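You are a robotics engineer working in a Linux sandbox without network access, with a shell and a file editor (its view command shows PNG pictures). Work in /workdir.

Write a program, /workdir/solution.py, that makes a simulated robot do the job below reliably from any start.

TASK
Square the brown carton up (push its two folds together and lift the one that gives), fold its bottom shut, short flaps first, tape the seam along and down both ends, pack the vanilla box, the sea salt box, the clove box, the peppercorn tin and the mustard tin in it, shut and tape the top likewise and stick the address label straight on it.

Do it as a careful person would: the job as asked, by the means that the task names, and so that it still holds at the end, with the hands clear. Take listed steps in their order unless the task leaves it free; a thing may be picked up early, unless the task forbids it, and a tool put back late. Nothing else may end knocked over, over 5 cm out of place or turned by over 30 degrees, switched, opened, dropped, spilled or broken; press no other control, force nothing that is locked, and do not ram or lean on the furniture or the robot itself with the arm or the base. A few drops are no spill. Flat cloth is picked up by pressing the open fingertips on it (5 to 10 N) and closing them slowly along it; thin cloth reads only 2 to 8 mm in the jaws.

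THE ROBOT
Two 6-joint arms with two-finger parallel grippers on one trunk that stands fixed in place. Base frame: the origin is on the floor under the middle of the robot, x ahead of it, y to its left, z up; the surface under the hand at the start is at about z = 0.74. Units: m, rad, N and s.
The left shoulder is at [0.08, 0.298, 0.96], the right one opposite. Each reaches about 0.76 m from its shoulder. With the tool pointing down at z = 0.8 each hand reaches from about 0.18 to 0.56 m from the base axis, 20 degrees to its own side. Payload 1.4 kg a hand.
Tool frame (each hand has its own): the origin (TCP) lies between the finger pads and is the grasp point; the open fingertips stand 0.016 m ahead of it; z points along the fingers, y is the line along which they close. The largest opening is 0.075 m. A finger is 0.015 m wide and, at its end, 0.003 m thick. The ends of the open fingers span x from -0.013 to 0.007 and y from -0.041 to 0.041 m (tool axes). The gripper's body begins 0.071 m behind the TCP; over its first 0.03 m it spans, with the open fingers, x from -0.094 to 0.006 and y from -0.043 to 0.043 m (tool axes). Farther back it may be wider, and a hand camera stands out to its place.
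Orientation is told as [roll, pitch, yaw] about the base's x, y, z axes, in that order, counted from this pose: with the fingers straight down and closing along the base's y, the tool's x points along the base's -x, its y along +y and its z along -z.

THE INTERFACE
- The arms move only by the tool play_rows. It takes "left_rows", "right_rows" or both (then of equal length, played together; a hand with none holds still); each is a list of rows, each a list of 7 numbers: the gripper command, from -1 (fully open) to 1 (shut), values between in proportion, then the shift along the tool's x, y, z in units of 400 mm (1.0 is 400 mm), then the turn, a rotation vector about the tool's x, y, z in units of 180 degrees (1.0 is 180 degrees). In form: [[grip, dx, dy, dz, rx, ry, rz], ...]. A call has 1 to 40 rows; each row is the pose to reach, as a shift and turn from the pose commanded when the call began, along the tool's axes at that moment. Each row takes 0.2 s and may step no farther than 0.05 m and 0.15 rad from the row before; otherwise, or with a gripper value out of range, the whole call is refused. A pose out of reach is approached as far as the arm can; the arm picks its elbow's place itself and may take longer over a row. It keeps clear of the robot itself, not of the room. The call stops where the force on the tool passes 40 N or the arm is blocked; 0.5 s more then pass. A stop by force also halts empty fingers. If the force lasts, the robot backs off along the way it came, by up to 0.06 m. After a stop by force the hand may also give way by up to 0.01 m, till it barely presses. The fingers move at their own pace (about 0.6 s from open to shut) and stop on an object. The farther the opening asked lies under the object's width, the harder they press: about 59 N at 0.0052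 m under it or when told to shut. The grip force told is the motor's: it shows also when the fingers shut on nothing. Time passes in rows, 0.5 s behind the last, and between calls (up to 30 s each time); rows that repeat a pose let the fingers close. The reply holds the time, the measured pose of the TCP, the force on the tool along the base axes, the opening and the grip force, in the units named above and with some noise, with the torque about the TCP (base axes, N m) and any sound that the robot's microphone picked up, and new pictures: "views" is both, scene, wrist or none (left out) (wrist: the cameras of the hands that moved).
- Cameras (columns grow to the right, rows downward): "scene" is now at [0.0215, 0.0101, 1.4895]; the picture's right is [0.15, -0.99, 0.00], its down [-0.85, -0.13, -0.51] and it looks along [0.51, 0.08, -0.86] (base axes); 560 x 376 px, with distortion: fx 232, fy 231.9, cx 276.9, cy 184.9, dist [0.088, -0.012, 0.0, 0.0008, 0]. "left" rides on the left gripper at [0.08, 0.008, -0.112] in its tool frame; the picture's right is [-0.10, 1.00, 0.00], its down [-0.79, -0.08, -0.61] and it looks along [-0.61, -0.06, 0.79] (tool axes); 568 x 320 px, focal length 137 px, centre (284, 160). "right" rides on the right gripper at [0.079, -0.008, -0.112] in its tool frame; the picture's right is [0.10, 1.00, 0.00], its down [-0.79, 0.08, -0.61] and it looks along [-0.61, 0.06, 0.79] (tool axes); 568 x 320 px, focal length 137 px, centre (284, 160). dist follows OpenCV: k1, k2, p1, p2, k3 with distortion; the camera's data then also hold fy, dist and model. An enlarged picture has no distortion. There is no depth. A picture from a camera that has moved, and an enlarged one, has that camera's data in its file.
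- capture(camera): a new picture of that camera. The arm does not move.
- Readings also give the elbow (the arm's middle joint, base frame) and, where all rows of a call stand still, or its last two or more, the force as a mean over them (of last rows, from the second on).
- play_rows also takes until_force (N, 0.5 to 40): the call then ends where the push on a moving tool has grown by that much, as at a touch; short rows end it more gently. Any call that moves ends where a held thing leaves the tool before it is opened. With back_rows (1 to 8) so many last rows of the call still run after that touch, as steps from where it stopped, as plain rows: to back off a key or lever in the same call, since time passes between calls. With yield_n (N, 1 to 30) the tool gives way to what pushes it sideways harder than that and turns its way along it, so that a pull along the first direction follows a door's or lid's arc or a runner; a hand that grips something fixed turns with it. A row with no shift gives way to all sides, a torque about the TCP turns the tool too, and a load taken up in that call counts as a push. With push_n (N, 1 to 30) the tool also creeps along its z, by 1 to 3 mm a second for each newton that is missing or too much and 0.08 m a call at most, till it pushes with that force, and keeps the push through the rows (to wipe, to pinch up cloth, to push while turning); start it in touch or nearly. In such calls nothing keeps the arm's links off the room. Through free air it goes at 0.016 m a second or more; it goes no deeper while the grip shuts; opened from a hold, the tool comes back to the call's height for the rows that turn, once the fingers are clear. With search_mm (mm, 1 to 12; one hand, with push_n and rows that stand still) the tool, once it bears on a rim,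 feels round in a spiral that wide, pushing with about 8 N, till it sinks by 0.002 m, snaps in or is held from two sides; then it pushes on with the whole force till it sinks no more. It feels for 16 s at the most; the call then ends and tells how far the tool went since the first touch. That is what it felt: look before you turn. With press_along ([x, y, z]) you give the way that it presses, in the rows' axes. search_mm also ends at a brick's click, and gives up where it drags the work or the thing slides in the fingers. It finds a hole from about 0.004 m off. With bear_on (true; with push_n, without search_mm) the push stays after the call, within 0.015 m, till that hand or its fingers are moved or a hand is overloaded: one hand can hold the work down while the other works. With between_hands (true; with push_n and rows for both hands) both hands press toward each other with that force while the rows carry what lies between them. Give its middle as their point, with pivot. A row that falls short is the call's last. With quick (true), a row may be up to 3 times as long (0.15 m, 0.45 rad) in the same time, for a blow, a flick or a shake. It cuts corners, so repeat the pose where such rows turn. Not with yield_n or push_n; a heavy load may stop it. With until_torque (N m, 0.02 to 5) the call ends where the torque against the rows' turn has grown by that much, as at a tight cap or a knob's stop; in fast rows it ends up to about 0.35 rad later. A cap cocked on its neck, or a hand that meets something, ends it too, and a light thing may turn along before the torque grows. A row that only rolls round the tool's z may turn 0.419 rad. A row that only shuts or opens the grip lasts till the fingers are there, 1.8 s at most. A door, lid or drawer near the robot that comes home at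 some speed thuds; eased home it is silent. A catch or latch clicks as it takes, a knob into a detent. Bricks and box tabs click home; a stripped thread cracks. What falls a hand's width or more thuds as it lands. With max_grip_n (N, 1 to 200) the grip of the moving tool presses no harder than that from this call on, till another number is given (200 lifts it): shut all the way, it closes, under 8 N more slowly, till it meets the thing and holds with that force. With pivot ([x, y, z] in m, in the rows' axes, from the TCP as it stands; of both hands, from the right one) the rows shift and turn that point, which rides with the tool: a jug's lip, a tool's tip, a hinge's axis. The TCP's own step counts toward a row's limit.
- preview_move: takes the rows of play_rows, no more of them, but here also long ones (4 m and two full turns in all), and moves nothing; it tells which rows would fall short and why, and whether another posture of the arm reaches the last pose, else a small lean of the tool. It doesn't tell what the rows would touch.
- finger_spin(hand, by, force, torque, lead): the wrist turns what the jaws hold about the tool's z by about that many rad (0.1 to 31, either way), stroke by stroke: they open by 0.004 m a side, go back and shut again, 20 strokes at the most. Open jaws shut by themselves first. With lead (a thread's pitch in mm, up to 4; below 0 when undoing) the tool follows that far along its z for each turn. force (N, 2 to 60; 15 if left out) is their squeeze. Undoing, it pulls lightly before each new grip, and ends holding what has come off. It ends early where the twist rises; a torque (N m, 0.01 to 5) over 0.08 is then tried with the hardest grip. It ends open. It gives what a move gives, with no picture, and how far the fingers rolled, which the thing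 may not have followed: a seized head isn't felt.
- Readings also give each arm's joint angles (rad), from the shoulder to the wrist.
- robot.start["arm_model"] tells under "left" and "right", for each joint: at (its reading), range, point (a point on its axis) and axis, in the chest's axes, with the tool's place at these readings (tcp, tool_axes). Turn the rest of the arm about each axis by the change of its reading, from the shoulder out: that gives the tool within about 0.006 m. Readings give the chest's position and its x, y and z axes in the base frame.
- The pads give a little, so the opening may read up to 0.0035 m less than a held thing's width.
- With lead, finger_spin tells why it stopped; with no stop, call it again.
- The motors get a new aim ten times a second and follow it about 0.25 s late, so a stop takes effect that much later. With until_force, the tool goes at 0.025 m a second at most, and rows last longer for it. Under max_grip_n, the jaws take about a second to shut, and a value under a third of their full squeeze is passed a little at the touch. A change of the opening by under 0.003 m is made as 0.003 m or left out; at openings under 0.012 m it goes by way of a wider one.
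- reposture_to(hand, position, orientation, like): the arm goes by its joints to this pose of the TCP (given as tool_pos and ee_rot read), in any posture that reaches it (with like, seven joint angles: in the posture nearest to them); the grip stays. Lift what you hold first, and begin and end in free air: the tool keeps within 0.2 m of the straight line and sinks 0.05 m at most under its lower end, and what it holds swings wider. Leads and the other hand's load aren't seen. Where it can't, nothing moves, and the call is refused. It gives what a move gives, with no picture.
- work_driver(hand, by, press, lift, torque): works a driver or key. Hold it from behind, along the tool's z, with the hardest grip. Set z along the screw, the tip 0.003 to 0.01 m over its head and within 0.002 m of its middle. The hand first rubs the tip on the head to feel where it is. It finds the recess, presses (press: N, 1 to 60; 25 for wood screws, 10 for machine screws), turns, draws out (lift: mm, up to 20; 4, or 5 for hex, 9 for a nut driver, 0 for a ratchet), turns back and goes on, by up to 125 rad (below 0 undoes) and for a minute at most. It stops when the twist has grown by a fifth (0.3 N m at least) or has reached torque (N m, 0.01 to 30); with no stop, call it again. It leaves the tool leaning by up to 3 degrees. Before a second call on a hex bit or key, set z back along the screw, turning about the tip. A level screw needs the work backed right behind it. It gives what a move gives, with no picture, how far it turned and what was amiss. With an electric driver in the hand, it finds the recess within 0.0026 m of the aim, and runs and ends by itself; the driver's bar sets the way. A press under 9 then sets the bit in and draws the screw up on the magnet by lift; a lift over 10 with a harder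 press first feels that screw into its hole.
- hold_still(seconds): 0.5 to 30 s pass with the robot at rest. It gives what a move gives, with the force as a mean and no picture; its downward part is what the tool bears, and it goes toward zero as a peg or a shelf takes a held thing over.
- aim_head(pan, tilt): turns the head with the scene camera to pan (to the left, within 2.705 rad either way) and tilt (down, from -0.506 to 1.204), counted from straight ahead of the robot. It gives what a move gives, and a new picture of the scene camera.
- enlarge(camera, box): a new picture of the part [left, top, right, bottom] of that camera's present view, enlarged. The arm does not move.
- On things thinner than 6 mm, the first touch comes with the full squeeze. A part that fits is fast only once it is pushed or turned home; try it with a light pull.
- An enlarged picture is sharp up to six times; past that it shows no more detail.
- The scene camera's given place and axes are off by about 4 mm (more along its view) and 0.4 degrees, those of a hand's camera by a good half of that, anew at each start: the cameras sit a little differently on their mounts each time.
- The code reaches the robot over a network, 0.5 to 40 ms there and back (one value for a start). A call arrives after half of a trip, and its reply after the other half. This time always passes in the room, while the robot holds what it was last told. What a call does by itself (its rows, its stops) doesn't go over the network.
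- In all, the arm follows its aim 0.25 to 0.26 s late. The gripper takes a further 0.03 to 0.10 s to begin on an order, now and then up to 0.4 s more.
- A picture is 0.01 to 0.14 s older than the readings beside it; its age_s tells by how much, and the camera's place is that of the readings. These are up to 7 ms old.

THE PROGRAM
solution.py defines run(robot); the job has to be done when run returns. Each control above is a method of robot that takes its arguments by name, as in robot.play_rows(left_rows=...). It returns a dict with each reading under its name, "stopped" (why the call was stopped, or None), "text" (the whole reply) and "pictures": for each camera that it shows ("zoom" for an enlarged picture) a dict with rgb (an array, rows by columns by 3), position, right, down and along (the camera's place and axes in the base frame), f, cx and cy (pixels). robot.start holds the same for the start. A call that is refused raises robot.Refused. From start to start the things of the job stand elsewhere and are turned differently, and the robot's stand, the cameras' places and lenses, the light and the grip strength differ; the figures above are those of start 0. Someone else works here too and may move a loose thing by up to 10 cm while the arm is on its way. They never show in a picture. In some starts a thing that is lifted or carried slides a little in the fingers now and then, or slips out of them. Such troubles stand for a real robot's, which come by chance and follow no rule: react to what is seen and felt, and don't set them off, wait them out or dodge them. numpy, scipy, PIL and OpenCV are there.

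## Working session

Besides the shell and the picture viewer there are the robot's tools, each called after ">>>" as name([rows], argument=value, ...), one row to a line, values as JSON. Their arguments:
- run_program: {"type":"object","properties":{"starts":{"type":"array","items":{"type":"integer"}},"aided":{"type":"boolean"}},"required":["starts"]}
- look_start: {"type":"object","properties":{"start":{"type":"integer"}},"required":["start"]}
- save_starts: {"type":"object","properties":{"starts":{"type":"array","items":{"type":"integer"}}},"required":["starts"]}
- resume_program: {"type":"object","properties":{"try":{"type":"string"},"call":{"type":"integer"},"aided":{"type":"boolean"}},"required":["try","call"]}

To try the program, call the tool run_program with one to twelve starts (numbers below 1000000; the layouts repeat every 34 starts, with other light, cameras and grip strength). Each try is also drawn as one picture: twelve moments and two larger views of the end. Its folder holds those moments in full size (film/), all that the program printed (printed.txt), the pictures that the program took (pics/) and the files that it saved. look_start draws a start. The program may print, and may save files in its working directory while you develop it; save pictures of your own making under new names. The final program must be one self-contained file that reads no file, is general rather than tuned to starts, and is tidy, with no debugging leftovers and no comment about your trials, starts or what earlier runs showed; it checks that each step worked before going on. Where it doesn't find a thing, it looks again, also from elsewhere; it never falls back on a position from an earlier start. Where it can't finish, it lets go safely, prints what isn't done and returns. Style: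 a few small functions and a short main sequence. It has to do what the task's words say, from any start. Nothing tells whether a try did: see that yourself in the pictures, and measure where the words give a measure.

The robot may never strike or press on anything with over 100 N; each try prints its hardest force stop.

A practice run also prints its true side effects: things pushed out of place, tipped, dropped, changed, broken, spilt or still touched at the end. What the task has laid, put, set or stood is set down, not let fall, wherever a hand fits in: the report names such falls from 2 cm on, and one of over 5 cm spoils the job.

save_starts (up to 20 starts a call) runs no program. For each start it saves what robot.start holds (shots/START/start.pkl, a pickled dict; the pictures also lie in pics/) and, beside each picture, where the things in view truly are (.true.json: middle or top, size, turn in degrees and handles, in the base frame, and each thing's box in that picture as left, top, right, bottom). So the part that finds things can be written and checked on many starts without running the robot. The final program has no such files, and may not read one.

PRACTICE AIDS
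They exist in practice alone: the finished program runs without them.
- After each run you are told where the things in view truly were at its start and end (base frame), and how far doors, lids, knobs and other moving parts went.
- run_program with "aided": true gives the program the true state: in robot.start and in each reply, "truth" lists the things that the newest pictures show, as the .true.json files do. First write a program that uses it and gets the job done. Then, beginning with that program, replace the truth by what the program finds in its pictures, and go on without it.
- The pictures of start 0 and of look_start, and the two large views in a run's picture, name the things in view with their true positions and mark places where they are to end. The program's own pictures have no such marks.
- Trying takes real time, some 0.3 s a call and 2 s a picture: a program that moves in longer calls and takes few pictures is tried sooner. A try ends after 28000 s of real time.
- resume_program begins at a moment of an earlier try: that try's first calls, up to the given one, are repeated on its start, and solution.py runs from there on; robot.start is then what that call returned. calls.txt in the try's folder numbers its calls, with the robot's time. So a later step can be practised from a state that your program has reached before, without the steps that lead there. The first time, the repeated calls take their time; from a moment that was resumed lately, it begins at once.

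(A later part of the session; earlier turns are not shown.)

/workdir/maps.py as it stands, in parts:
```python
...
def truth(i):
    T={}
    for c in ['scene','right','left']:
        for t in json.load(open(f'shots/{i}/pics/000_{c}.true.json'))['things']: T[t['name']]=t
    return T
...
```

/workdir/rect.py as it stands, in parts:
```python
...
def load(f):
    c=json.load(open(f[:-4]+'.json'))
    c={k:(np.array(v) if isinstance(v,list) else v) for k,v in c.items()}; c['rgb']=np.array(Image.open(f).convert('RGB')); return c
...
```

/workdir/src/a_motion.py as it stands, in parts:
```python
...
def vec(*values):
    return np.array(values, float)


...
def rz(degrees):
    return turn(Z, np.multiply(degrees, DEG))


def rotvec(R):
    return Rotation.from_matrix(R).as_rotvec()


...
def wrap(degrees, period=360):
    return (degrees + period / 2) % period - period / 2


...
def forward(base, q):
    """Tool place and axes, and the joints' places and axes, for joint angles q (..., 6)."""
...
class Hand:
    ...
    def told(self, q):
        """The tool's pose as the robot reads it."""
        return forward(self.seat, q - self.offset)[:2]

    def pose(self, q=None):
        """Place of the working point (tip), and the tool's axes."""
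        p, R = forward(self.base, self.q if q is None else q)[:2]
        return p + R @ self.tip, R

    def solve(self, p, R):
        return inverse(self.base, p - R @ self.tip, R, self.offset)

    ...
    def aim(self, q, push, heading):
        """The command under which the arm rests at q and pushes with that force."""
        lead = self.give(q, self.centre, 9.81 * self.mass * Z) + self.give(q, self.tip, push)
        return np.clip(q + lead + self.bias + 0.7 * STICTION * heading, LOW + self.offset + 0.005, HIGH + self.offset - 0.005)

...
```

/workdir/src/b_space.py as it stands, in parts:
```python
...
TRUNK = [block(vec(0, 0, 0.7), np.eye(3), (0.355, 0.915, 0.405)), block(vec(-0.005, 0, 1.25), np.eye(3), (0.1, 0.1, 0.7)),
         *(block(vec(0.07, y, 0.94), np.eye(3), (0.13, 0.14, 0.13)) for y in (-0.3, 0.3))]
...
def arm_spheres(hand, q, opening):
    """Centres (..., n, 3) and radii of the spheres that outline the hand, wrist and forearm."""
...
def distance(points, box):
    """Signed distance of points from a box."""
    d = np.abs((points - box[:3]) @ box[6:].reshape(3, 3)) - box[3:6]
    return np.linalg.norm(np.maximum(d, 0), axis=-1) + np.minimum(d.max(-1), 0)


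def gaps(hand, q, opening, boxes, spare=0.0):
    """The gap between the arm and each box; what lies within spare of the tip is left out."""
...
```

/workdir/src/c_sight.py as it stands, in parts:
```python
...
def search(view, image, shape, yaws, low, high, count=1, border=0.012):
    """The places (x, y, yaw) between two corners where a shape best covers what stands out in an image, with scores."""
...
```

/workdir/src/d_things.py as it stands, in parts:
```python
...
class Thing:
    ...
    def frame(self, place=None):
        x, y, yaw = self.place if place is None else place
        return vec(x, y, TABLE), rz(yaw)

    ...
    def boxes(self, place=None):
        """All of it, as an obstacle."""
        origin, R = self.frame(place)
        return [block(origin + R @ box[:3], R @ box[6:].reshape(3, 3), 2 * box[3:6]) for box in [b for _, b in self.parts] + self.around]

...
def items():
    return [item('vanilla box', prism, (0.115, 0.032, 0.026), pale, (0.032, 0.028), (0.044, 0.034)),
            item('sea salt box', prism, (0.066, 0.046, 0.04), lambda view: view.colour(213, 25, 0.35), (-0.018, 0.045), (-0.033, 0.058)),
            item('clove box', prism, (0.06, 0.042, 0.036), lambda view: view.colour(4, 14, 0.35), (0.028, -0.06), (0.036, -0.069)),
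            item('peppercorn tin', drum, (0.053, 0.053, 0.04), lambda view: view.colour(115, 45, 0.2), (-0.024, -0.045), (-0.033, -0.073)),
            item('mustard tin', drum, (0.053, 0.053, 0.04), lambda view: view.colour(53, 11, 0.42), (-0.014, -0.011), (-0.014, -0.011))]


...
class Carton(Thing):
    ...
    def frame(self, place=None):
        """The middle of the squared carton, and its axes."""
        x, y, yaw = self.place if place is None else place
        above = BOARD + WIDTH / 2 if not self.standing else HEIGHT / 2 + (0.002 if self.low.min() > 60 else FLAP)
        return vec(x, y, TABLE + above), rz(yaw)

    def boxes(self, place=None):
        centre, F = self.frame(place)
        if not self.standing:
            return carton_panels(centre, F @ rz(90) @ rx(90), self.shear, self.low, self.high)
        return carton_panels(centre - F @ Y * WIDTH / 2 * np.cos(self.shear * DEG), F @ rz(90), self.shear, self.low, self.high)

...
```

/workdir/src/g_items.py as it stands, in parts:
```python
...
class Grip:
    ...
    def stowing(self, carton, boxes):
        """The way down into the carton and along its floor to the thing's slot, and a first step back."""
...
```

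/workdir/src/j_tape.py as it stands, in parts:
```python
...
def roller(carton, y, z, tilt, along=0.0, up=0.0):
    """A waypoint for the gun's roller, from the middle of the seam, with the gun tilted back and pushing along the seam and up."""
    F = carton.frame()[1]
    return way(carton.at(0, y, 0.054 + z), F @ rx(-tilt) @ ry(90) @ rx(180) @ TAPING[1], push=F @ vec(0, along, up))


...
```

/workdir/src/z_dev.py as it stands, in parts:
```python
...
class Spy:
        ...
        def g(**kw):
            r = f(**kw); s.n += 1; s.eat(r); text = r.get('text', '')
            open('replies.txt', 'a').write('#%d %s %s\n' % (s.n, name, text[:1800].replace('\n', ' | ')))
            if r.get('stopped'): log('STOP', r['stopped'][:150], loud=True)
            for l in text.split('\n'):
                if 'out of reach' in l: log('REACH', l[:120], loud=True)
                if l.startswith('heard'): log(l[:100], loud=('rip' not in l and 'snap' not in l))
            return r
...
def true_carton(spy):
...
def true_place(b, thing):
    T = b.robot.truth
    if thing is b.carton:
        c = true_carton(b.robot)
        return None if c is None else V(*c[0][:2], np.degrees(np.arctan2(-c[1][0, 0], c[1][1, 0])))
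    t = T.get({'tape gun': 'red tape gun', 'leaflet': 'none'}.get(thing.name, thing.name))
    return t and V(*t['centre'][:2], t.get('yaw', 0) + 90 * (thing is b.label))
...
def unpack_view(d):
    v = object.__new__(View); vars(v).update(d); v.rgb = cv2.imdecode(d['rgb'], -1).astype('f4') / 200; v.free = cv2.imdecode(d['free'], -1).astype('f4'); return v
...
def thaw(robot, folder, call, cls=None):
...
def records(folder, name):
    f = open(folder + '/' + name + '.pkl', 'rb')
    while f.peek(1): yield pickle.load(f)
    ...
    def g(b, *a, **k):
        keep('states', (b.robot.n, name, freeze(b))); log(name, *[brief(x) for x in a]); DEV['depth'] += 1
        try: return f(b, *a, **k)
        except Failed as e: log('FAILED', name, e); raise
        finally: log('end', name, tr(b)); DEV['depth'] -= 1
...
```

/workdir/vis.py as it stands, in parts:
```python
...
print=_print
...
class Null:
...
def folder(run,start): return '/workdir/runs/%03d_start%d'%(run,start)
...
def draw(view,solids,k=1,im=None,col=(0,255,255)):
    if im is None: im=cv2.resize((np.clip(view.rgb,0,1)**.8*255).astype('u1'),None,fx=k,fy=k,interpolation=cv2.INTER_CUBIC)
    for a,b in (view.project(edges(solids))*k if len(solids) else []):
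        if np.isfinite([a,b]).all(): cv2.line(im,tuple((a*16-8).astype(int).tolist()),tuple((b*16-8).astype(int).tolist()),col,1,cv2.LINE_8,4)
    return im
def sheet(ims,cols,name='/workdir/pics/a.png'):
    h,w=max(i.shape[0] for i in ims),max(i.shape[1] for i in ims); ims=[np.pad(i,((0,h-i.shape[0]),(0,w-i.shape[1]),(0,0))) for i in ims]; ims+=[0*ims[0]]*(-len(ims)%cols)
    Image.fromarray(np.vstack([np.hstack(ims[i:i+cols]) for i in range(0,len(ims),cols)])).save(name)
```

```bash
cd /workdir && cat > t5.py <<'EOF'
from vis import *
import re
for s in (57,62,63,55,44,52,65,67):
    f=folder(56,s)
    for n,name,st in records(f,'states'):
        if name!='finish_strip': continue
        b=thaw(Null(),f,st); R=b.right; out=[]
        for stn in ((0.132,-0.012,55),(0.1205,-0.05,55,-8)):
            w=roller(b.carton,*stn); q,m=R.solve(w['p'],w['R']); qc=R.aim(q,w['push'],np.zeros(6))
            for qq in (q,qc):
                h=copy.copy(R); h.base=h.seat; h.load=np.zeros((0,4))
                c,r=arm_spheres(h,qq-R.offset,.022); d=np.array([distance(c,x)-r for x in TRUNK]); i,j=np.unravel_index(d.argmin(),d.shape)
                out.append('box%d s%d %.0f q1 %.2f'%(i,j-len(r),1e3*d.min(),qq[0]-R.offset[0]))
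        print(s,n,b.carton.place,b.slant,out)
EOF
python3 t5.py
```

```text
57 203 [ 0.493  0.012 60.569] [ 0.49   0.015 62.   ] ['box1 s-3 10 q1 1.43', 'box1 s-3 10 q1 1.43', 'box1 s-3 17 q1 1.39', 'box1 s-3 28 q1 1.35']
62 210 [ 0.465 -0.004 63.586] [ 0.465 -0.005 65.   ] ['box1 s-2 17 q1 1.40', 'box1 s-2 17 q1 1.40', 'box1 s-2 25 q1 1.36', 'box1 s-2 36 q1 1.32']
63 181 [ 0.489 -0.007 60.806] [ 0.49  0.   65.  ] ['box1 s-3 40 q1 1.30', 'box1 s-3 40 q1 1.30', 'box1 s-3 47 q1 1.27', 'box1 s-3 58 q1 1.22']
55 212 [ 0.491  0.006 64.161] [ 0.49   0.015 65.   ] ['box1 s-2 22 q1 1.37', 'box1 s-2 23 q1 1.37', 'box1 s-2 30 q1 1.34', 'box1 s-2 43 q1 1.29']
44 225 [ 0.49   0.046 61.279] [ 0.49  0.05 65.  ] ['box1 s-4 26 q1 1.36', 'box1 s-3 27 q1 1.36', 'box1 s-4 32 q1 1.33', 'box1 s-4 45 q1 1.28']
52 238 [ 0.455  0.019 63.388] [ 0.455  0.025 68.   ] ['box1 s-2 -4 q1 1.48', 'box1 s-2 -3 q1 1.48', 'box1 s-2 4 q1 1.45', 'box1 s-2 16 q1 1.40']
52 489 [ 0.455  0.025 63.893] [ 0.455  0.025 68.   ] ['box1 s-2 -4 q1 1.48', 'box1 s-2 -3 q1 1.48', 'box1 s-2 4 q1 1.45', 'box1 s-3 16 q1 1.40']
65 215 [ 0.465 -0.003 63.397] [ 0.465  0.005 65.   ] ['box1 s-2 11 q1 1.43', 'box1 s-2 10 q1 1.43', 'box1 s-2 20 q1 1.39', 'box1 s-2 29 q1 1.34']
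67 221 [ 0.453  0.    62.902] [ 0.455  0.    65.   ] ['box1 s-2 5 q1 1.45', 'box1 s-2 5 q1 1.45', 'box1 s-2 14 q1 1.41', 'box1 s-2 25 q1 1.37']
```

```bash
cd /workdir && cat > t5.py <<'EOF'
from vis import *
import re
def joints(f,n):
    l=[x for x in open(f+'/replies.txt') if x.startswith('#%d '%n)][0]
    o=[]
    for s in ('left','right'):
        q=np.array(eval(re.search(s+r'_joint angles: (\[.*?\])',l).group(1))); o.append(np.delete(q,2)-vec(0,0,0,0,np.pi/2,0))
    return o
for s in (57,62,63,55,44,52,65,67):
    f=folder(56,s)
    for n,name,st in records(f,'states'):
        if name!='finish_strip': continue
        b=thaw(Null(),f,st); L,R=b.hands; ql,qr=joints(f,n+1)
        w=roller(b.carton,0.132,-0.012,55); q,m=R.solve(w['p'],w['R'])
        S=[]
        for h,qq in ((L,ql),(R,qr)):
            h=copy.copy(h); h.base=h.seat; h.load=np.zeros((0,4)); c,r=arm_spheres(h,qq,.022); j=forward(h.base,qq)[2]
            up=j[1]+np.linspace(0,1,6)[:,None]*(j[2]-j[1]); S.append((np.vstack([up,c]),np.r_[np.full(6,.04),r]))
        d=np.linalg.norm(S[0][0][:,None]-S[1][0],axis=-1)-S[0][1][:,None]-S[1][1]; i,j=np.unravel_index(d.argmin(),d.shape)
        print(s,qr,(qr-q+R.offset).round(3),'arm %.0f'%(1e3*d.min()),i,j-len(S[1][1]),'mast',(np.hypot(*S[1][0][-8:,:2].T)*1e3).round().astype(int),S[1][0][-2])
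EOF
python3 t5.py; grep -h "^#20[56] " runs/056_start57/replies.txt | grep -o "stops so far.*" | cut -c1-200; grep -h "blocked" runs/05*/replies.txt | grep -o "the arm was blocked[^;]*" | sort | uniq -c
```

```text
57 [ 1.428  0.147  2.218 -0.691  0.488 -0.871] [ 0.002  0.02   0.015  0.078 -0.007  0.044] arm 116 2 -79 mast [251 219 188 159 134 114 103 104] [ 0.099 -0.03   1.088]
62 [ 1.4   -0.012  2.402 -0.705  0.413 -0.951] [-0.001 -0.008  0.014 -0.016  0.002  0.002] arm 164 2 -79 mast [290 258 227 197 169 144 124 112] [ 0.099 -0.075  1.086]
63 [ 1.302  0.096  2.285 -0.654  0.361 -0.995] [-0.001  0.012  0.    -0.006 -0.001 -0.   ] arm 151 2 -53 mast [266 237 209 184 162 147 138 139] [ 0.128 -0.052  1.087]
55 [ 1.37   0.01   2.36  -0.754  0.368 -0.927] [-0.004 -0.012  0.027 -0.008 -0.001 -0.009] arm 147 3 -115 mast [285 253 222 193 166 144 127 119] [ 0.107 -0.068  1.09 ]
44 [ 1.36   0.227  2.114 -0.679  0.387 -0.904] [-0.004  0.002  0.006 -0.012 -0.009  0.003] arm 93 3 -79 mast [235 205 177 153 134 123 123 133] [ 0.122 -0.01   1.09 ]
52 [ 1.478  0.058  2.274 -0.806  0.485 -0.979] [-0.002 -0.016 -0.005 -0.051  0.009 -0.049] arm 116 3 -115 mast [272 238 205 172 142 116  96  88] [ 0.084 -0.047  1.098]
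52 [ 1.478  0.304  2.374 -1.075  0.464 -0.93 ] [-0.004  0.005 -0.009  0.009 -0.005  0.001] arm 115 1 -79 mast [213 188 165 143 122 105  93  88] [ 0.084 -0.039  1.02 ]
65 [ 1.428 -0.002  2.358 -0.709  0.433 -0.911] [ 0.003  0.009 -0.019  0.014  0.006 -0.004] arm 149 2 -115 mast [288 254 222 191 161 136 115 103] [ 0.093 -0.067  1.093]
67 [ 1.447 -0.002  2.365 -0.689  0.436 -0.915] [ 0.001 -0.009 -0.001  0.01   0.003  0.007] arm 145 2 -115 mast [288 254 221 190 160 133 112  98] [ 0.089 -0.068  1.092]
stops so far: 1
stops so far: 1
      1 the arm was blocked
      1 the arm was blocked (arm near the other arm)
      1 the arm was blocked (hand on something outside)
```

```bash
cd /workdir && cat >> t5.py <<'EOF'
        p,Rm=R.pose(qr+R.offset); c,F=b.carton.frame(); t=true_carton(b.robot)
        pc=R.told(R.aim(q,np.zeros(3),np.zeros(6))); pm=forward(R.seat,qr)[:2]
        print('   roller',(p-c)@F-vec(0,0,.054),'cmd-meas',pc[0]-pm[0],np.degrees(np.linalg.norm(rotvec(pc[1]@pm[1].T))).round(1))
EOF
python3 t5.py | grep roller; ls runs/056_start57/film; grep -n "" runs/056_start57/calls.txt | sed -n '203,207p' | cut -c1-260
```

```text
   roller [-0.019  0.134 -0.044] cmd-meas [ 0.005 -0.001  0.065] 11.3
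   roller [-0.002  0.131 -0.012] cmd-meas [0.002 0.003 0.034] 6.1
   roller [ 0.001  0.132 -0.016] cmd-meas [0.004 0.004 0.039] 6.8
   roller [-0.006  0.127 -0.015] cmd-meas [0.004 0.001 0.038] 6.9
   roller [ 0.002  0.132 -0.014] cmd-meas [0.004 0.    0.04 ] 6.6
   roller [0.008 0.126 0.012] cmd-meas [ 0.001 -0.     0.011] 2.6
   roller [ 0.002  0.132 -0.013] cmd-meas [0.003 0.003 0.033] 6.1
   roller [ 0.002  0.133 -0.01 ] cmd-meas [0.004 0.002 0.034] 6.1
   roller [-0.002  0.133 -0.011] cmd-meas [0.004 0.001 0.032] 6.3
00_0s.png
01_21s.png
02_46s.png
03_78s.png
04_104s.png
05_132s.png
06_158s.png
07_203s.png
08_272s.png
09_377s.png
10_470s.png
11_578s.png
203:203 543.0 s play_rows
204:204 549.5 s play_rows
205:205 558.8 s play_rows
206:206 563.3 s play_rows
207:207 564.2 s play_rows
```

```bash
cd /workdir && cat > t5.py <<'EOF'
from vis import *
for s in (57,62,63,55,44,52,65,67):
    f=folder(56,s)
    for n,name,st in records(f,'states'):
        if name!='finish_strip': continue
        b=thaw(Null(),f,st); L,R=b.hands; out=[]
        for stn in ((0.132,-0.012,55),(0.1205,-0.05,55,-8),(0.1205,-0.05,38,-8)):
            w=roller(b.carton,*stn); q,m=R.solve(w['p'],w['R']); qc=R.aim(q,w['push'],np.zeros(6)); out.append('%s %.0f'%((qc-q).round(2),1e3*np.linalg.norm(R.told(qc)[0]-R.told(q)[0])))
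        print(s,*out,R.bias)
EOF
python3 t5.py; grep -rh "blocked" runs/0[0-4]*/printed.txt runs/05[0-5]*/printed.txt 2>/dev/null | cut -c1-200 | sort | uniq -c | sort -rn | head
```

```text
57 [ 0.   -0.02 -0.01 -0.08  0.01 -0.05] 32 [-0.05 -0.02  0.   -0.03  0.15 -0.18] 54 [-0.05 -0.02 -0.01 -0.07  0.15 -0.21] 64 [ 0.001  0.006  0.012  0.008  0.004 -0.003]
62 [ 0.   -0.02 -0.01 -0.1   0.01 -0.05] 34 [-0.04 -0.02  0.   -0.06  0.15 -0.18] 54 [-0.04 -0.02 -0.01 -0.1   0.15 -0.21] 66 [ 0.001  0.002  0.019 -0.006  0.005 -0.003]
63 [-0.   -0.01 -0.03 -0.08  0.01 -0.05] 36 [-0.05 -0.01 -0.02 -0.06  0.15 -0.18] 57 [-0.05 -0.01 -0.03 -0.09  0.15 -0.21] 70 [-0.     0.018 -0.001  0.01   0.006 -0.001]
55 [-0.01 -0.03  0.   -0.1   0.01 -0.06] 35 [-0.05 -0.03  0.01 -0.07  0.14 -0.19] 60 [-0.05 -0.03  0.   -0.11  0.15 -0.21] 71 [-0.007 -0.004  0.029 -0.003 -0.    -0.006]
44 [-0.   -0.02 -0.01 -0.09  0.01 -0.04] 38 [-0.06 -0.02 -0.   -0.05  0.14 -0.17] 62 [-0.06 -0.02 -0.01 -0.09  0.15 -0.2 ] 72 [-0.005  0.005  0.011  0.001 -0.     0.005]
52 [-0.   -0.02 -0.01 -0.09  0.01 -0.05] 33 [-0.05 -0.02  0.01 -0.05  0.14 -0.18] 55 [-0.05 -0.02 -0.01 -0.08  0.15 -0.21] 64 [-0.003  0.005  0.016 -0.006  0.002 -0.002]
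52 [-0.   -0.01 -0.03 -0.07  0.01 -0.05] 33 [-0.05 -0.   -0.01 -0.03  0.15 -0.18] 53 [-0.05 -0.01 -0.02 -0.06  0.15 -0.2 ] 63 [-0.003  0.015 -0.008  0.011  0.004  0.   ]
65 [-0.   -0.01 -0.04 -0.07  0.01 -0.05] 36 [-0.04 -0.   -0.03 -0.03  0.15 -0.18] 53 [-0.04 -0.01 -0.04 -0.07  0.15 -0.21] 66 [-0.     0.019 -0.015  0.021  0.005 -0.004]
67 [ 0.   -0.02 -0.01 -0.09  0.02 -0.05] 34 [-0.04 -0.02  0.   -0.05  0.15 -0.18] 53 [-0.04 -0.02 -0.01 -0.09  0.16 -0.2 ] 64 [ 0.001  0.004  0.015 -0.005  0.011  0.001]
      1 STOPPED stopped in row 2 (right hand): the arm was blocked (hand on something outside); the commanded pose is now the measured one
```

```bash
cd /workdir && f(){ awk -F'[# ]' -v a=$2 -v b=$3 '$2>=a && $2<=b' runs/056_start$1/moves.txt | sed 's/bot [^ ]* //; s/ tilt0 / /; s/ rows//; s/TRUE//' | cut -c1-210; }; tail -13 runs/056_start65/log.txt | cut -c1-220; f 65 279 284; echo 59; tail -22 runs/056_start59/log.txt | cut -c1-150 | sed 's/TRUE.*//'; f 59 62 72 | cut -c1-130; echo 67;  f 67 363 372 | cut -c1-130; grep -h "^#36[78] " runs/056_start67/replies.txt | grep -o "left_width.\{40\}"; grep -h "^#6[678] " runs/056_start59/replies.txt | grep -o "right_width.\{40\}"
```

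```text
  #283 728s FAILED spread_short_flaps out of reach
  #283 728s end spread_short_flaps TRUE[0.394 0.053 0.792] y4.5 up+z tilt0 sh91.9 bot ?,?,?,90 top 0,-0,1,0
 #283 728s Trying again: out of reach
 #283 728s let_go False
  #284 728s STOP stopped in row 1 (left hand): the arm was blocked (arm near the other arm); the commanded pose is now the measured one
  #284 728s FAILED let_go stopped in row 1 (left hand): the arm was blocked (arm near the other arm); the commanded pose is now the measured one
  #284 728s end let_go TRUE[0.394 0.053 0.792] y4.5 up+z tilt0 sh91.9 bot ?,?,?,90 top 0,-0,1,0
 #284 728s FAILED pack_goods stopped in row 1 (left hand): the arm was blocked (arm near the other arm); the commanded pose is now the measured one
 #284 728s end pack_goods TRUE[0.394 0.053 0.792] y4.5 up+z tilt0 sh91.9 bot ?,?,?,90 top 0,-0,1,0
#284 728s Stopped: stopped in row 1 (left hand): the arm was blocked (arm near the other arm); the commanded pose is now the measured one. Not done: packing it, shutting its top, taping its top, putting the tape gun back
#284 728s let_go
 #287 734s end let_go TRUE[0.394 0.053 0.792] y4.5 up+z tilt0 sh91.9 bot ?,91,?,? top 0,-0,1,0
#287 734s END cpu 46 TRUE[0.394 0.053 0.792] y4.5 up+z tilt0 sh91.9 bot ?,91,?,? top 0,-0,1,0
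#281 724s 8 L[0.382 0.12  0.935] e[-3 -3  1] w20 R[ 0.335 -0.309  1.032] e[ 4 -2  3] w50 F[-4  4 -2] F[1 1 2] [0.394 0.053 0.792] y4.5 up+z sh91.9 top 0,-0,1,0
59
  #59 125s shift clove box .
   #60 129s pick clove box/right .
    #64 134s sight True clov(-1,8,0) met0.93
    #67 141s end pick 
   #68 144s STOP stopped in row 8 (right hand): the held thing left the tool; the commanded pose is now the measured one
   #68 144s FAILED shift stopped in row 8 (right hand): the held thing left the tool; the commanded pose is now the measured one
   #68 144s end shift 
  #68 144s Trying again: stopped in row 8 (right hand): the held thing left the tool; the commanded pose is now the measured one
  #68 144s let_go False
   #70 148s lay clove box/right . 0.062 .
    #71 149s FAILED lay the clove box slipped from the hand
    #71 149s end lay 
   #71 149s FAILED let_go the clove box slipped from the hand
   #71 149s end let_go 
  #71 149s FAILED make_room the clove box slipped from the hand
  #71 149s end make_room 
 #71 149s FAILED prepare the clove box slipped from the hand
 #71 149s end prepare 
#71 149s Stopped: the clove box slipped from the hand. Not done: looking over the table, squaring the carton, shutting its bottom, taping its bottom, 
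#71 149s let_go
 #75 158s end let_go 
#75 158s END cpu 30 
#62 134s 18 L[0.249 0.449 1.1  ] e[-1 -1  0] w52 R[ 0.566 -0.14   0.829] e[-2  0  1] w72 F[ 1  0 -2] F[-6 -3  1] [ 0.443 -0.031  0
#63 134s 2 L[0.249 0.449 1.1  ] e[-1 -1  0] w52 R[ 0.568 -0.139  0.828] e[0 1 0] w72 F[ 1 -1 -1] F[-2  0  1] [ 0.443 -0.031  0.819
#65 136s 6 L[0.249 0.449 1.1  ] e[-1 -1  0] w52 R[ 0.596 -0.137  0.766] e[ 0 -2 -2] w72 F[ 0 -1 -2] F[-5 -1  2] [ 0.443 -0.032  0.
#66 140s 6 L[0.249 0.449 1.101] e[-1 -1  1] w52 R[ 0.599 -0.137  0.768] e[ 3 -1  0] w41 F[ 0 -1 -2] F[-4 -1  1] [ 0.443 -0.032  0.
#67 141s 3 L[0.249 0.449 1.101] e[-1 -1  1] w52 R[ 0.596 -0.139  0.809] e[ 0 -3 -9] w41 F[ 0  0 -2] F[-1  0 -3] [ 0.443 -0.032  0.
#69 147s 8 L[0.249 0.449 1.101] e[-1 -1  1] w52 R[0.338 0.241 0.816] e[-2  1 -2] w0 F[0 0 0] F[-4 -8  0] [ 0.442 -0.031  0.819] y-
#70 148s 2 L[0.249 0.449 1.101] e[-1 -1  1] w52 R[0.341 0.241 0.818] e[1 1 0] w0 F[ 0  1 -1] F[ 2  6 -1] [ 0.442 -0.031  0.819] y-
#71 149s 5 L[0.249 0.449 1.101] e[-1 -1  1] w52 R[0.337 0.232 0.761] e[-3 -8 -7] w0 F[0 0 0] F[-2 -5  1] [ 0.443 -0.031  0.819] y-
#72 150s 1 L[0.249 0.45  1.101] e[0 0 0] w52 R[0.338 0.235 0.76 ] e[2 2 0] w0 F[ 0 -2 -2] F[ 2  4 -2] [ 0.443 -0.031  0.819] y-24.
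67
#363 913s 12 L[0.437 0.462 0.844] e[-3  2  2] w75 R[ 0.322 -0.309  1.04 ] e[2 1 0] w0 F[-6 -4 -1] F[0 0 0] [ 0.383 -0.001  0.793] 
#364 914s 2 L[0.442 0.459 0.841] e[ 3  0 -1] w75 R[ 0.322 -0.309  1.04 ] e[2 1 0] w0 F[-5 -2 -1] F[-1  0  1] [ 0.383 -0.001  0.793
#366 916s 6 L[0.446 0.457 0.773] e[ 7 -1  1] w75 R[ 0.322 -0.309  1.04 ] e[2 1 0] w0 F[0 0 2] F[0 1 1] [ 0.383 -0.001  0.793] y-3.
#367 919s 6 L[0.444 0.456 0.77 ] e[ 5 -2 -2] w52 R[ 0.322 -0.309  1.04 ] e[2 1 0] w0 F[-4 -2  0] F[0 0 0] [ 0.383 -0.001  0.793] y
#369 922s 6 L[0.466 0.254 0.818] e[ 6 -6 -4] w16 R[ 0.322 -0.309  1.04 ] e[2 1 0] w0 F[ 5 -1  0] F[0 0 1] [ 0.384 -0.001  0.793] y
#370 923s 2 L[0.458 0.265 0.823] e[-2  5  1] w0 R[ 0.322 -0.309  1.04 ] e[2 1 0] w0 F[ 3 -2  0] F[0 0 1] [ 0.384 -0.001  0.793] y-
#371 925s 5 L[0.459 0.265 0.774] e[-1  5  2] w0 R[ 0.322 -0.309  1.04 ] e[2 1 0] w0 F[ 1 -1  0] F[0 0 0] [ 0.384 -0.001  0.793] y-
#372 926s 1 L[0.456 0.267 0.773] e[-3  3 -1] w0 R[ 0.322 -0.309  1.04 ] e[0 0 0] w0 F[ 0  0 -1] F[-1  0 -1] [ 0.384 -0.001  0.793]
left_width: 0.0524 | left_finger_force: 15.1 | lef
left_width: 0.0486 | left_finger_force: 0.1 | left
right_width: 0.0413 | right_finger_force: 12.5 | ri
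right_width: 0.0413 | right_finger_force: 12.3 | ri
right_width: 0.0106 | right_finger_force: 0.0 | rig
```

```bash
cd /workdir && cat > t5.py <<'EOF'
from vis import *
f=folder(56,52)
n,name,st=list(records(f,'states'))[-1]; s=pickle.loads(st)
for k,t in s['truth'].items():
    if 'carton ' in k and 'leaflet' not in k: continue
    print(k,{a:b for a,b in t.items() if a not in('name','box')})
L=pickle.load(open('layouts.pkl','rb'))
print(type(L),len(L)); x=L[0] if isinstance(L,list) else list(L.values())[0]; print(type(x), list(x)[:20] if isinstance(x,dict) else x)
EOF
python3 t5.py | cut -c1-260; cat src/f_survey.py | head -60; cat dry.py; cat all.sh
```

```text
vanilla box {'centre': [0.435, 0.082, 0.76], 'size': [0.115, 0.032, 0.026], 'yaw': -23.0, 'tilt': 0, 'foot_top_z': [0.747, 0.773]}
sea salt box {'centre': [0.408, 0.034, 0.767], 'size': [0.066, 0.046, 0.04], 'yaw': 157.0, 'tilt': 0, 'foot_top_z': [0.747, 0.787]}
clove box {'centre': [0.529, 0.036, 0.765], 'size': [0.06, 0.042, 0.036], 'yaw': -29.0, 'tilt': 0, 'foot_top_z': [0.747, 0.783]}
peppercorn tin {'centre': [0.499, -0.029, 0.767], 'size': [0.053, 0.053, 0.04], 'yaw': -2.0, 'tilt': 0, 'foot_top_z': [0.747, 0.787]}
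mustard tin {'centre': [0.466, 0.014, 0.772], 'size': [0.053, 0.053, 0.04], 'yaw': -121.0, 'tilt': 84, 'foot_top_z': [0.739, 0.805]}
address label {'centre': [0.45, -0.212, 0.815], 'size': [0.076, 0.114, 0.0], 'yaw': -88.0, 'tilt': 0, 'foot_top_z': [0.814, 0.816]}
red tape gun {'centre': [0.454, -0.378, 0.769], 'size': [0.307, 0.125, 0.058], 'yaw': -12.0, 'tilt': 0, 'foot_top_z': [0.74, 0.798], 'handles': [[0.359, -0.376, 0.769]]}
label feeder {'centre': [0.476, -0.211, 0.777], 'size': [0.12, 0.118, 0.075], 'yaw': -88.0, 'tilt': 0, 'foot_top_z': [0.74, 0.815]}
carton leaflet {'centre': [0.734, 0.183, 0.873], 'size': [0.42, 0.193, 0.265], 'yaw': -100.0, 'tilt': 0, 'foot_top_z': [0.74, 1.005]}
brown carton {'centre': [0.485, 0.099, 0.792], 'size': [0.21, 0.101, 0.004], 'yaw': -25.0, 'tilt': 90, 'foot_top_z': [0.742, 0.843]}
<class 'dict'> 34
<class 'dict'> ['low', 'high', 'carton', 'places']


# ---------------------------------------------------------------- getting to know the table and the arms

ARM_ERRORS = np.concatenate([np.full(3, 0.006), np.full(3, 0.4 * DEG), np.full(3, 1.9 * DEG), np.full(3, 0.0023), np.full(3, 0.23 * DEG)])
SCENE_ERRORS = vec(0.003, 0.003, 0.006, 0.4 * DEG, 0.4 * DEG, 0.4 * DEG)


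def survey(bench):
    """Find the table and all that is on it."""
    bench.park(bench.right, bench.left, wide=True)
    picture = bench.robot.aim_head(pan=0.0, tilt=1.0)['pictures']['scene']
    bench.cast = colour_cast(View(picture))
    bench.scene = bench.unhidden(View(picture, bench.cast))
    bench.low, bench.high = table_corners(bench.scene)
    place, quality = bench.leaflet.find(bench.scene, vec(0.5, -0.5), vec(0.95, 0.5))
    bench.leaflet.place = place if quality > bench.leaflet.least else None
    bench.carton.place, quality = bench.carton.find(bench.alone(bench.scene, bench.carton), bench.low, bench.high)
    if quality < 0.5:
        bench.seek([bench.carton], 1)
    face_slots(bench.carton, bench.close_up(bench.carton))
    bench.seek([bench.gun, bench.label], -1)
    bench.seek(bench.items[::-1], 1)


def face_slots(carton, view):
    """Turn the model of the flat carton round if the slots of its upper layer show at the other end."""
    def darkness(y):
        points = np.array([[carton.at(x, y + dy, -0.068) for dy in np.linspace(-0.014, 0.014, 15)] for x in (-0.11, -0.09, -0.07, 0.07, 0.09, 0.11)])
        across = view.sample(view.rgb[..., 0], view.project(points)) + 0.02
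        return np.median(1 - across.min(1) / np.minimum(across[:, 0], across[:, -1]))

    if darkness(-0.105) > darkness(-0.045) + 0.1:
        carton.place = vec(*carton.at(0, -WIDTH, 0)[:2], wrap(carton.place[2] + 180))


def viewpoints(bench, hand, chance):
    """Six very different postures in which a hand's camera sees the whole flat carton from near by."""
    corners = np.array([bench.carton.at(x, y, -0.072) for x, y in grid((-0.126, 0.126), (-0.255, 0.105))])
    q = chance.uniform(vec(-0.4, -0.6, *LOW[2:] + 0.1), vec(1.1, 1.2, *HIGH[2:] - 0.1), (40000, 6)) * vec(-hand.sign, 1, 1, 1, 1, 1)
    p, R = forward(hand.base, q)[:2]
    eye = bench.eyes[hand.side]
    pixels, away = eye.project((corners - p[:, None]) @ R) - eye.middle, p + R @ eye.place - corners.mean(0)
    good = (np.abs(pixels - vec(0, -52)) < vec(260, 93)).all((1, 2)) & (away[:, 2] > 0.17) & (R[:, 2, 2] < -0.4)
    q = q[good][np.argsort(np.linalg.norm(away[good] * vec(1, 1, 0.5), axis=1))[:200]]
    q = q[clearance(hand, q, OPEN, bench.boxes() + [upright(0.6, 0, (1, 2, 0.08), TABLE)]) > 0.045]
    if len(q) < 6:
        raise Failed('the %s hand cannot get a view of the carton' % hand.side)
    chosen = q[:1]
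    for _ in range(5):
        chosen = np.vstack([chosen, q[np.linalg.norm(q[:, None] - chosen, axis=-1).min(1).argmax()]])
    return chosen[np.argsort(chosen[:, 5])]


def calibrate(bench, chance):
    """Find how far joints and cameras are off their readings, by making many views of the table agree."""
    halves = bench.views(1)
    shots = [(None, None, view) for view in (next(halves), next(halves), bench.close_up(bench.carton))]
    for hand in bench.hands:
        for q in viewpoints(bench, hand, chance):
from vis import *
import vis, collections; _print=vis._print
G=vars(vis); LAY=pickle.load(open('layouts.pkl','rb')); STACK=[]; FRAMES=[]
class Dry(Bench):
    def play(b, frames, **k):
        if not frames: return
        Q={h:np.array([f[h][2] if h in f else h.goal for f in frames]) for h in b.hands}; name='/'.join(STACK[-1:]); b.robot.t+=.2*len(frames)+.5; b.robot.n+=1
        free=sys._getframe(2).f_code.co_name=='travel'; S={}
        for h in b.hands:
            op=frames[-1][h][4] if h in frames[-1] else h.opening; op=max(op,h.width if h in b.held else 0); S[h]=arm_spheres(h,Q[h],op)
            if h not in frames[0]: continue
            note=lambda k,v:b.worst.__setitem__((name,h.side[0],k),min(v,b.worst.get((name,h.side[0],k),9)))
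            note('trunk',gaps(h,Q[h],op,TRUNK).min()-.002)
            mine=b.held.get(h); 
            for t in b.things(*b.packed):
                if t is b.gun and (name in('take_gun','lay_gun') and h is b.right or b.right in b.held and not isinstance(b.held[b.right],Grip)): continue
                if isinstance(mine,Grip) and mine.thing is t or name in('pick','lay') and t is DEV.get('thing'): continue
                if t is b.carton and not free and name not in('pick','lay','take_gun','lay_gun','take_label'): continue
                note(t.name[:5]+'*'*free,gaps(h,Q[h],op,t.boxes()).min()-(.008 if free else .004))
            note('joint',np.minimum(np.array([f[h][0] for f in frames])-LOW,HIGH-np.array([f[h][0] for f in frames])).min()/10-.0006)
            note('table',gaps(h,Q[h],op,b.boxes()[:1]).min()+.004)
        (c1,r1),(c2,r2)=S.values(); k=(name,'b','arms'); b.worst[k]=min(b.worst.get(k,9),(np.linalg.norm(c1[::2,:,None]-c2[::2,None],axis=-1)-r1[:,None]-r2+.03*((np.arange(len(r2))>=len(r2)-8-len(b.right.load))&(np.arange(len(r2))<len(r2)-8))).min()-.04)
        FRAMES.append((name,{h.side:Q[h] for h in b.hands},freeze(b)))
        for h in frames[0]:
            h.command,h.heading,h.goal,h.push,h.opening=frames[-1][h]; h.q=h.goal; h.width=h.opening
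            if h.opening==0:
                if h in b.held: h.width=b.held[h].width if isinstance(b.held[h],Grip) else .021
                elif name=='pick': h.width=DEV['grip'].width
                elif name=='take_gun': h.width=.021
        b.heard+='heard: rip snap\n'
    def settle(b,*hands): b.robot.t+=.9
    def wait(b,s): b.robot.t+=s
    def sight(b,h,t): return True
    def seek(b,*a): pass
    def see_carton(b,*a,**k): return b.carton
def watch(name):
    f=G[name]
    def g(b,*a,**k):
        STACK.append(name); t=time.time()
        if name in('pick','lay'): DEV['grip']=a[0]; DEV['thing']=a[0].thing
        if name in('shift','slide','spin'): b.count[name]+=1
        try: return f(b,*a,**k)
        finally: STACK.pop(); b.cpu[name]+=time.time()-t
    g.__name__=name; G[name]=g
def _say(*a):
    e=sys.exc_info()[1]; tb=traceback.extract_tb(e.__traceback__) if e else []
    _print('   ',*a,[('%s:%d'%(f.name,f.lineno)) for f in tb if f.name not in('g','insist')][-4:])
    if os.environ.get('ONCE'): raise SystemExit
G['print']=_say
G['keep']=lambda *a:None; G['log']=lambda *a,loud=False: loud and _print('   ',STACK,*a); G['in_fingers']=lambda b,g:g; G['survey']=lambda b:b.park(wide=True)
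def _cal(b,c): b.gun_home=b.gun.place
G['calibrate']=_cal
for n in TRACED:
    if n in G: watch(n)
STEPS[:]=[(n,G[f.__name__]) for n,f in STEPS]
def make(i):
    r=Null(); r.start=pickle.load(open('shots/%d/start.pkl'%i,'rb')); b=DEV['b']=Dry(r); d=LAY[i]; b.low,b.high,b.carton.place=d['low'],d['high'],d['carton']
    for t,p in zip((b.leaflet,b.gun,b.label,*b.items),d['places']): t.place=p
    b.worst={}; b.count=collections.Counter(); b.cpu=collections.Counter(); FRAMES.clear(); return b
def go(i,steps=None):
    b=make(i); t=time.time()
    try:
        for n,f in STEPS[:steps]: f(b)
        end='ok'
    except Failed as e: end='FAILED %s: %s'%(n,e)
    print(i,end,'t%.0f cpu%.0f'%(b.robot.t,time.time()-t),'site',b.site[:2],b.slant,b.gun_rest,*['%s%d'%x for x in b.count.items()],'|',*['%s:%s:%s%.0f'%(*k,v*1e3) for k,v in b.worst.items() if v<-.0005],flush=True); return b
if __name__=='__main__':
    for i in (sys.argv[2:] or sorted(LAY)): go(int(i),int(sys.argv[1]))
#!/bin/bash
# ./all.sh steps [layouts]
S=$1; shift; L=${@:-$(python -c "import pickle;print(*sorted(pickle.load(open('/workdir/layouts.pkl','rb'))))")}
echo $L | tr ' ' '\n' | ONCE=1 xargs -P2 -I{} sh -c "python dry.py $S {} 2>&1 | tail -3 | tr '\n' ' ' | sed 's/^ */{}: /' > /tmp/dry_{}.txt; echo >> /tmp/dry_{}.txt"
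for i in $L; do cat /tmp/dry_$i.txt; done
```

```bash
cd /workdir && cat > t5.py <<'EOF'
from vis import *
ims=[]
for s in (44,52,55,62,63):
    f=folder(56,s)
    n0=[n for n,name,st in records(f,'states') if name=='shut_top'][0]
    n,kind,v,st=[r for r in records(f,'views') if r[0]>n0 and r[1]=='zoom'][0]
    b=thaw(Null(),f,st); c=true_carton(b.robot); yaw=true_place(b,b.carton)[2]; F=rz(yaw)
    print(s,*['%s %s y%.0f t%d;'%(t.name[:4],((np.array(T['centre'])-c[0]*vec(1,1,0)-vec(0,0,.74))@F*1e3).round().astype(int),wrap(T['yaw']-yaw,180),T['tilt']) for t in b.items for T in [b.robot.truth[t.name]]])
    ims.append(draw(unpack_view(v),[],1)[:,100:-100])
sheet(ims,3)
EOF
python3 t5.py; for s in 52 62; do grep -A3 "in_fingers" runs/056_start$s/log.txt | grep "in_fingers\|heard" | cut -c1-120; done
```

```text
44 vani [41 37 20] y-89 t0; sea  [-11  39  27] y-89 t0; clov [ 40 -65  25] y90 t0; pepp [-10 -70  27] y-10 t0; must [ -3 -16  54] y32 t39;
52 vani [42 38 20] y-88 t0; sea  [-13  41  27] y-88 t0; clov [ 38 -68  25] y86 t0; pepp [-33 -68  27] y-67 t0; must [ -9 -21  32] y-9 t83;
55 vani [41 34 20] y-89 t0; sea  [-12  68  27] y-88 t0; clov [ 33 -59  25] y-89 t0; pepp [-33 -59  27] y-29 t0; must [-14  -8  25] y-77 t4;
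62 vani [45 42 20] y88 t0; sea  [-11  42  27] y-87 t0; clov [ 37 -63  25] y90 t0; pepp [-30 -72  27] y-9 t0; must [-30 -18  30] y-89 t90;
63 vani [42 33 20] y-90 t0; sea  [-20  51  27] y88 t0; clov [ 34 -69  25] y89 t0; pepp [-28 -78  27] y47 t0; must [-13 -23  26] y-11 t6;
  #320 787s in_fingers True moved [-1.388 -4.429  3.085] true [ 9.324 -1.044  5.328]
  #334 816s in_fingers True moved [ 1.387 -5.051 -5.478] true [10.308  1.537  1.783]
  #358 867s in_fingers True moved [ 0.518  1.631 -2.187] true [12.186  3.023 -2.905]
  #373 904s in_fingers True moved [-0.303 -4.604 -0.863] true [10.481  0.558 -0.798]
  #386 938s in_fingers True moved [ 0.633  2.544 -3.971] true [12.227  6.735  0.08 ]
  #294 752s in_fingers True moved [-0.903  0.488  2.814] true [-2.942 -2.105  1.87 ]
  #307 782s in_fingers True moved [ 1.456 -3.998 -5.706] true [-2.091 -2.982 -0.286]
  #321 812s in_fingers True moved [ 0.04   4.625 -0.895] true [-2.64   0.449 -3.575]
  #335 842s in_fingers False moved [0. 0. 0.] true [-3.965 -0.637 -7.069]
  #348 874s in_fingers True moved [ 0.203 -0.912 -1.483] true [-2.318 -2.904 -0.534]
```

View /workdir/pics/a.png

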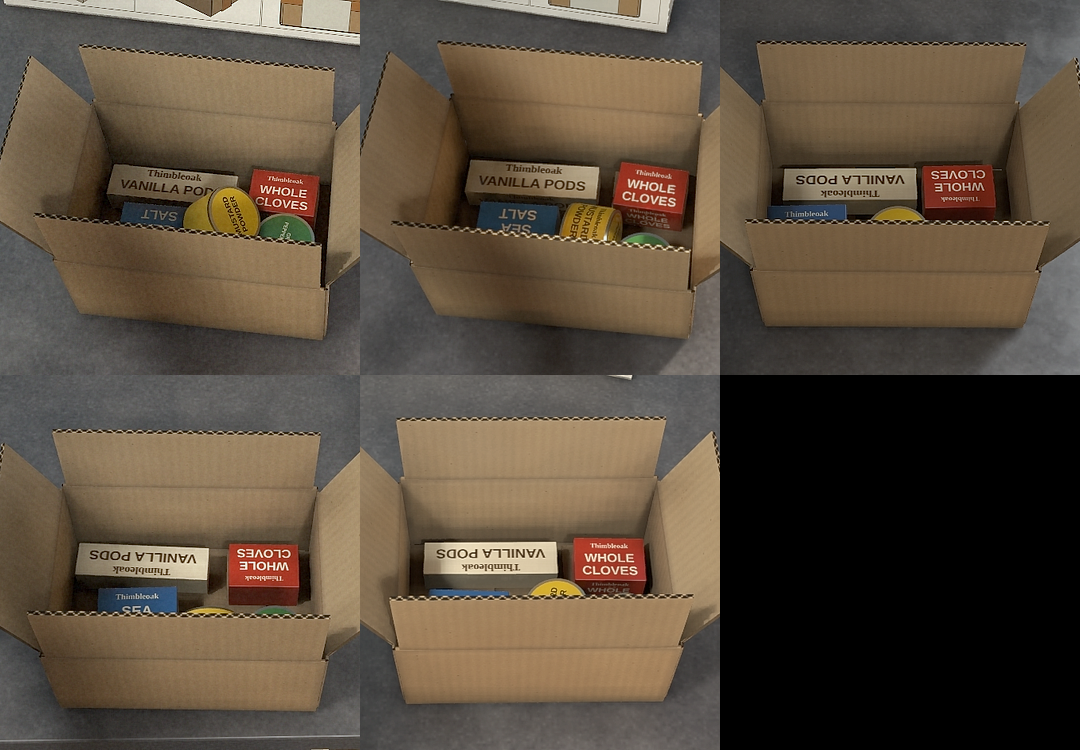

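```bash
cd /workdir && cat > t5.py <<'EOF'
from vis import *
names='far.w far.l far.h L.w L.l L.h near.w near.l near.h R.w R.l R.h'.split()
for s in (44,52,55,62,63):
    f=folder(56,s); M={int(l.split()[0][1:]):l for l in open(f+'/moves.txt')}
    n0=[n for n,name,st in records(f,'states') if name=='spread_short_flaps'][0]
    for n,name,st in records(f,'states'):
        if name!='lay' or n<n0: continue
        b=thaw(Null(),f,st); g=b.held[b.left]; 
        if np.linalg.norm(b.left.pose()[0][:2]-b.carton.place[:2])>.15: continue
        if g.thing.name[:3] not in ('sea','mus','pep'): continue
        sc,P=g.stowing(b.carton,b.boxes(g.thing)); q=b.left.solve(np.array([p['p'] for p in P]),np.array([p['R'] for p in P]))[0]
        G=gaps(b.left,q,g.width+.008,b.carton.boxes())[:,[0,2,3,5,6,8,9,11]]; nm=np.array(names)[[0,2,3,5,6,8,9,11]]
        k=max(k for k in M if n<k<=n+2 and ' w%.0f'%(0) not in 'x' and abs(int(M[k].split(' w')[1].split()[0])-g.width*1e3)<4)
        e=np.array(M[k].split('e[')[1].split(']')[0].split(),float)
        F=b.carton.frame()[1]; R=F.T@P[5]['R']
        print(s,g.thing.name[:3],'sc%.1f'%sc,' '.join('%s:%.0f'%(nm[r.argmin()],r.min()*1e3) for r in G),'lag',(e@F).round(),'toolx',R[:,0].round(2),'z',R[:,2].round(2))
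EOF
python3 t5.py
```

```text
44 sea sc1.2 near.h:44 near.h:25 near.h:17 L.w:21 L.w:21 L.w:7 near.h:6 lag [ 25. -17.   5.] toolx [-0.    0.98  0.21] z [-0.21  0.2  -0.96]
44 pep sc0.3 near.h:33 near.h:15 near.h:14 near.w:15 far.h:10 R.w:-0 R.w:-0 lag [21.  1. 17.] toolx [-0.09 -0.93  0.37] z [-0.25 -0.34 -0.91]
44 mus sc-2.1 near.h:36 near.h:19 near.h:4 near.h:7 R.h:6 R.h:4 near.h:7 lag [15. -2. 27.] toolx [-0.17  0.98  0.  ] z [ 0.  0. -1.]
52 sea sc1.5 near.h:43 near.h:25 near.h:18 L.w:21 L.w:21 near.h:7 near.h:6 lag [ 17. -13.   2.] toolx [-0.    0.98  0.21] z [-0.21  0.2  -0.96]
52 pep sc0.7 near.h:35 near.h:17 near.h:11 near.h:11 L.w:7 R.w:1 near.h:2 lag [-2.  5. -4.] toolx [-0.1   0.87 -0.49] z [-0.18 -0.5  -0.85]
52 mus sc-1.3 near.h:38 near.h:21 near.h:1 near.h:-3 near.h:-3 near.h:-3 near.h:-3 lag [  6. -11.  19.] toolx [ 0.17  0.98 -0.1 ] z [ 0.   -0.1  -0.99]
55 sea sc-1.5 near.h:38 near.h:26 near.h:14 L.h:-6 L.h:-5 L.h:-6 L.h:-4 lag [19.  5. 16.] toolx [-0.04  0.85 -0.53] z [-0.1  -0.53 -0.84]
55 pep sc0.7 near.h:30 near.h:16 near.h:9 near.h:10 L.w:7 R.w:1 near.h:1 lag [ 2.  2. -5.] toolx [-0.1   0.87 -0.49] z [-0.18 -0.5  -0.85]
55 mus sc-0.6 near.h:40 near.h:21 near.h:5 near.h:7 near.h:7 near.w:7 near.h:7 lag [-0.  3. -2.] toolx [-0.    1.   -0.07] z [ 0.   -0.07 -1.  ]
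62 sea sc1.0 near.h:42 near.h:25 near.h:18 L.w:21 L.w:21 near.h:7 near.h:7 lag [ 22. -17.   3.] toolx [-0.    0.98  0.21] z [-0.21  0.2  -0.96]
62 pep sc0.6 near.h:35 near.h:17 near.h:11 L.w:5 L.w:1 R.w:1 R.w:1 lag [3. 2. 3.] toolx [-0.1   0.81 -0.58] z [-0.18 -0.59 -0.79]
62 mus sc-1.7 near.h:37 near.h:17 near.h:-0 near.h:-2 near.w:-3 near.w:-3 near.h:-2 lag [  8. -11.  18.] toolx [0.17 0.98 0.  ] z [ 0.  0. -1.]
63 sea sc-0.6 near.h:43 near.h:18 near.h:2 near.h:6 near.h:7 near.w:-3 near.h:-3 lag [ 5. -3. -3.] toolx [-0.    0.98  0.21] z [-0.    0.21 -0.98]
63 pep sc0.6 near.h:30 near.h:16 near.h:9 near.h:10 L.w:7 R.w:1 near.h:1 lag [5. 4. 3.] toolx [-0.1   0.87 -0.49] z [-0.18 -0.5  -0.85]
63 mus sc-0.2 near.h:38 near.h:19 near.h:5 near.h:7 near.h:7 near.h:7 near.h:7 lag [ 2. -2.  4.] toolx [-0.    0.98 -0.17] z [ 0.   -0.17 -0.98]
```

```bash
cd /workdir && cat > t5.py <<'EOF'
from vis import *
import re
def joints(f,n):
    l=[x for x in open(f+'/replies.txt') if x.startswith('#%d '%n)][0]
    q=np.array(eval(re.search(r'left_joint angles: (\[.*?\])',l).group(1))); return np.delete(q,2)-vec(0,0,0,0,np.pi/2,0), re.search(r'left_wrist_force: (\[.*?\])',l).group(1), re.search(r'left_torque: (\[.*?\])',l).group(1)
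for s in (44,52,55,62,63):
    f=folder(56,s)
    n0=[n for n,name,st in records(f,'states') if name=='spread_short_flaps'][0]
    for n,name,st in records(f,'states'):
        if name!='lay' or n<n0: continue
        b=thaw(Null(),f,st); g=b.held[b.left]; L=b.left
        if np.linalg.norm(b.left.pose()[0][:2]-b.carton.place[:2])>.15: continue
        if g.thing.name[:3] not in ('sea','pep'): continue
        sc,P=g.stowing(b.carton,b.boxes(g.thing)); q,m=L.solve(P[5]['p'],P[5]['R']); qm,Fo,T=joints(f,n+1)
        c,F=b.carton.frame(); G=gaps(L,qm+L.offset,g.width,b.carton.boxes()); J=forward(L.base,qm+L.offset)[2]
        print(s,g.thing.name[:3],'m%.2f'%m,'q',(q-L.offset).round(2),'err',(qm-q+L.offset).round(2),Fo,T,'gap',G.argmin(),(G.min()*1e3).round(),'wrist',(((J[3]-c)@F)*1e3).round(),(((J[4]-c)@F)*1e3).round())
EOF
python3 t5.py
```

```text
44 sea m0.36 q [-0.55  0.89  1.37  1.17 -0.07  1.08] err [ 1.11 -0.03 -0.02 -0.08  0.14 -2.15] [4.6, -4.2, 0.2] [-0.14, -0.25, -0.01] gap 5 146.0 wrist [ -2. 444. 235.] [-12. 437. 162.]
44 pep m0.30 q [-0.44  0.83  1.57  0.87  0.43 -1.76] err [ 0.84 -0.06  0.01 -0.05 -0.87  3.49] [0.9, 2.4, 3.3] [-0.1, -0.15, -0.05] gap 5 186.0 wrist [  8. 367. 223.] [  7. 366. 149.]
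52 sea m0.51 q [-0.67  0.79  1.57  1.02 -0.04  0.94] err [ 1.32 -0.06  0.02 -0.08  0.06 -1.9 ] [3.9, -2.7, -0.7] [-0.06, -0.11, 0.03] gap 5 183.0 wrist [ 12. 481. 238.] [  2. 473. 165.]
52 pep m1.01 q [-0.68  0.64  1.79  0.46  0.52  0.84] err [ 1.36 -0.01  0.01  0.02 -1.02 -1.67] [-2.4, 3.9, 0.6] [-0.19, -0.09, 0.05] gap 5 233.0 wrist [-13. 463. 228.] [ -4. 471. 155.]
55 sea m0.98 q [-0.49  0.66  1.75  0.56  0.54  1.06] err [ 1.04 -0.06  0.03 -0.06 -0.86 -2.08] [4.8, -0.7, 5.3] [0.37, 0.35, -0.19] gap 5 266.0 wrist [-39. 501. 250.] [-20. 512. 179.]
55 pep m0.75 q [-0.72  1.    1.15  0.79  0.52  0.76] err [ 1.43  0.11 -0.21  0.21 -1.05 -1.5 ] [-7.2, 6.4, 0.5] [-0.24, -0.15, 0.02] gap 5 345.0 wrist [ 31. 627. 227.] [ 38. 633. 153.]
62 sea m0.33 q [-0.7   0.94  1.29  1.2  -0.    0.77] err [ 1.38 -0.04 -0.01 -0.08  0.   -1.55] [4.1, -4.1, 0.0] [-0.11, -0.2, 0.02] gap 5 265.0 wrist [ 35. 556. 239.] [ 25. 549. 166.]
62 pep m0.93 q [-0.68  0.75  1.63  0.45  0.61  0.66] err [ 1.35 -0.01  0.   -0.   -1.21 -1.32] [-2.4, 3.8, 1.9] [0.03, -0.01, -0.04] gap 5 319.0 wrist [  6. 523. 225.] [ 24. 537. 154.]
63 sea m0.48 q [-0.8   0.95  1.25  1.05 -0.14  0.68] err [ 1.59  0.   -0.   -0.01  0.3  -1.36] [5.7, -5.7, -1.4] [0.08, 0.1, 0.06] gap 5 345.0 wrist [-36. 640. 219.] [-43. 633. 146.]
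63 pep m0.86 q [-0.77  0.94  1.26  0.64  0.51  0.54] err [ 1.53 -0.   -0.01  0.02 -1.   -1.1 ] [-5.5, 7.1, 2.4] [-0.21, -0.26, 0.08] gap 5 365.0 wrist [ 14. 634. 228.] [ 28. 647. 157.]
```

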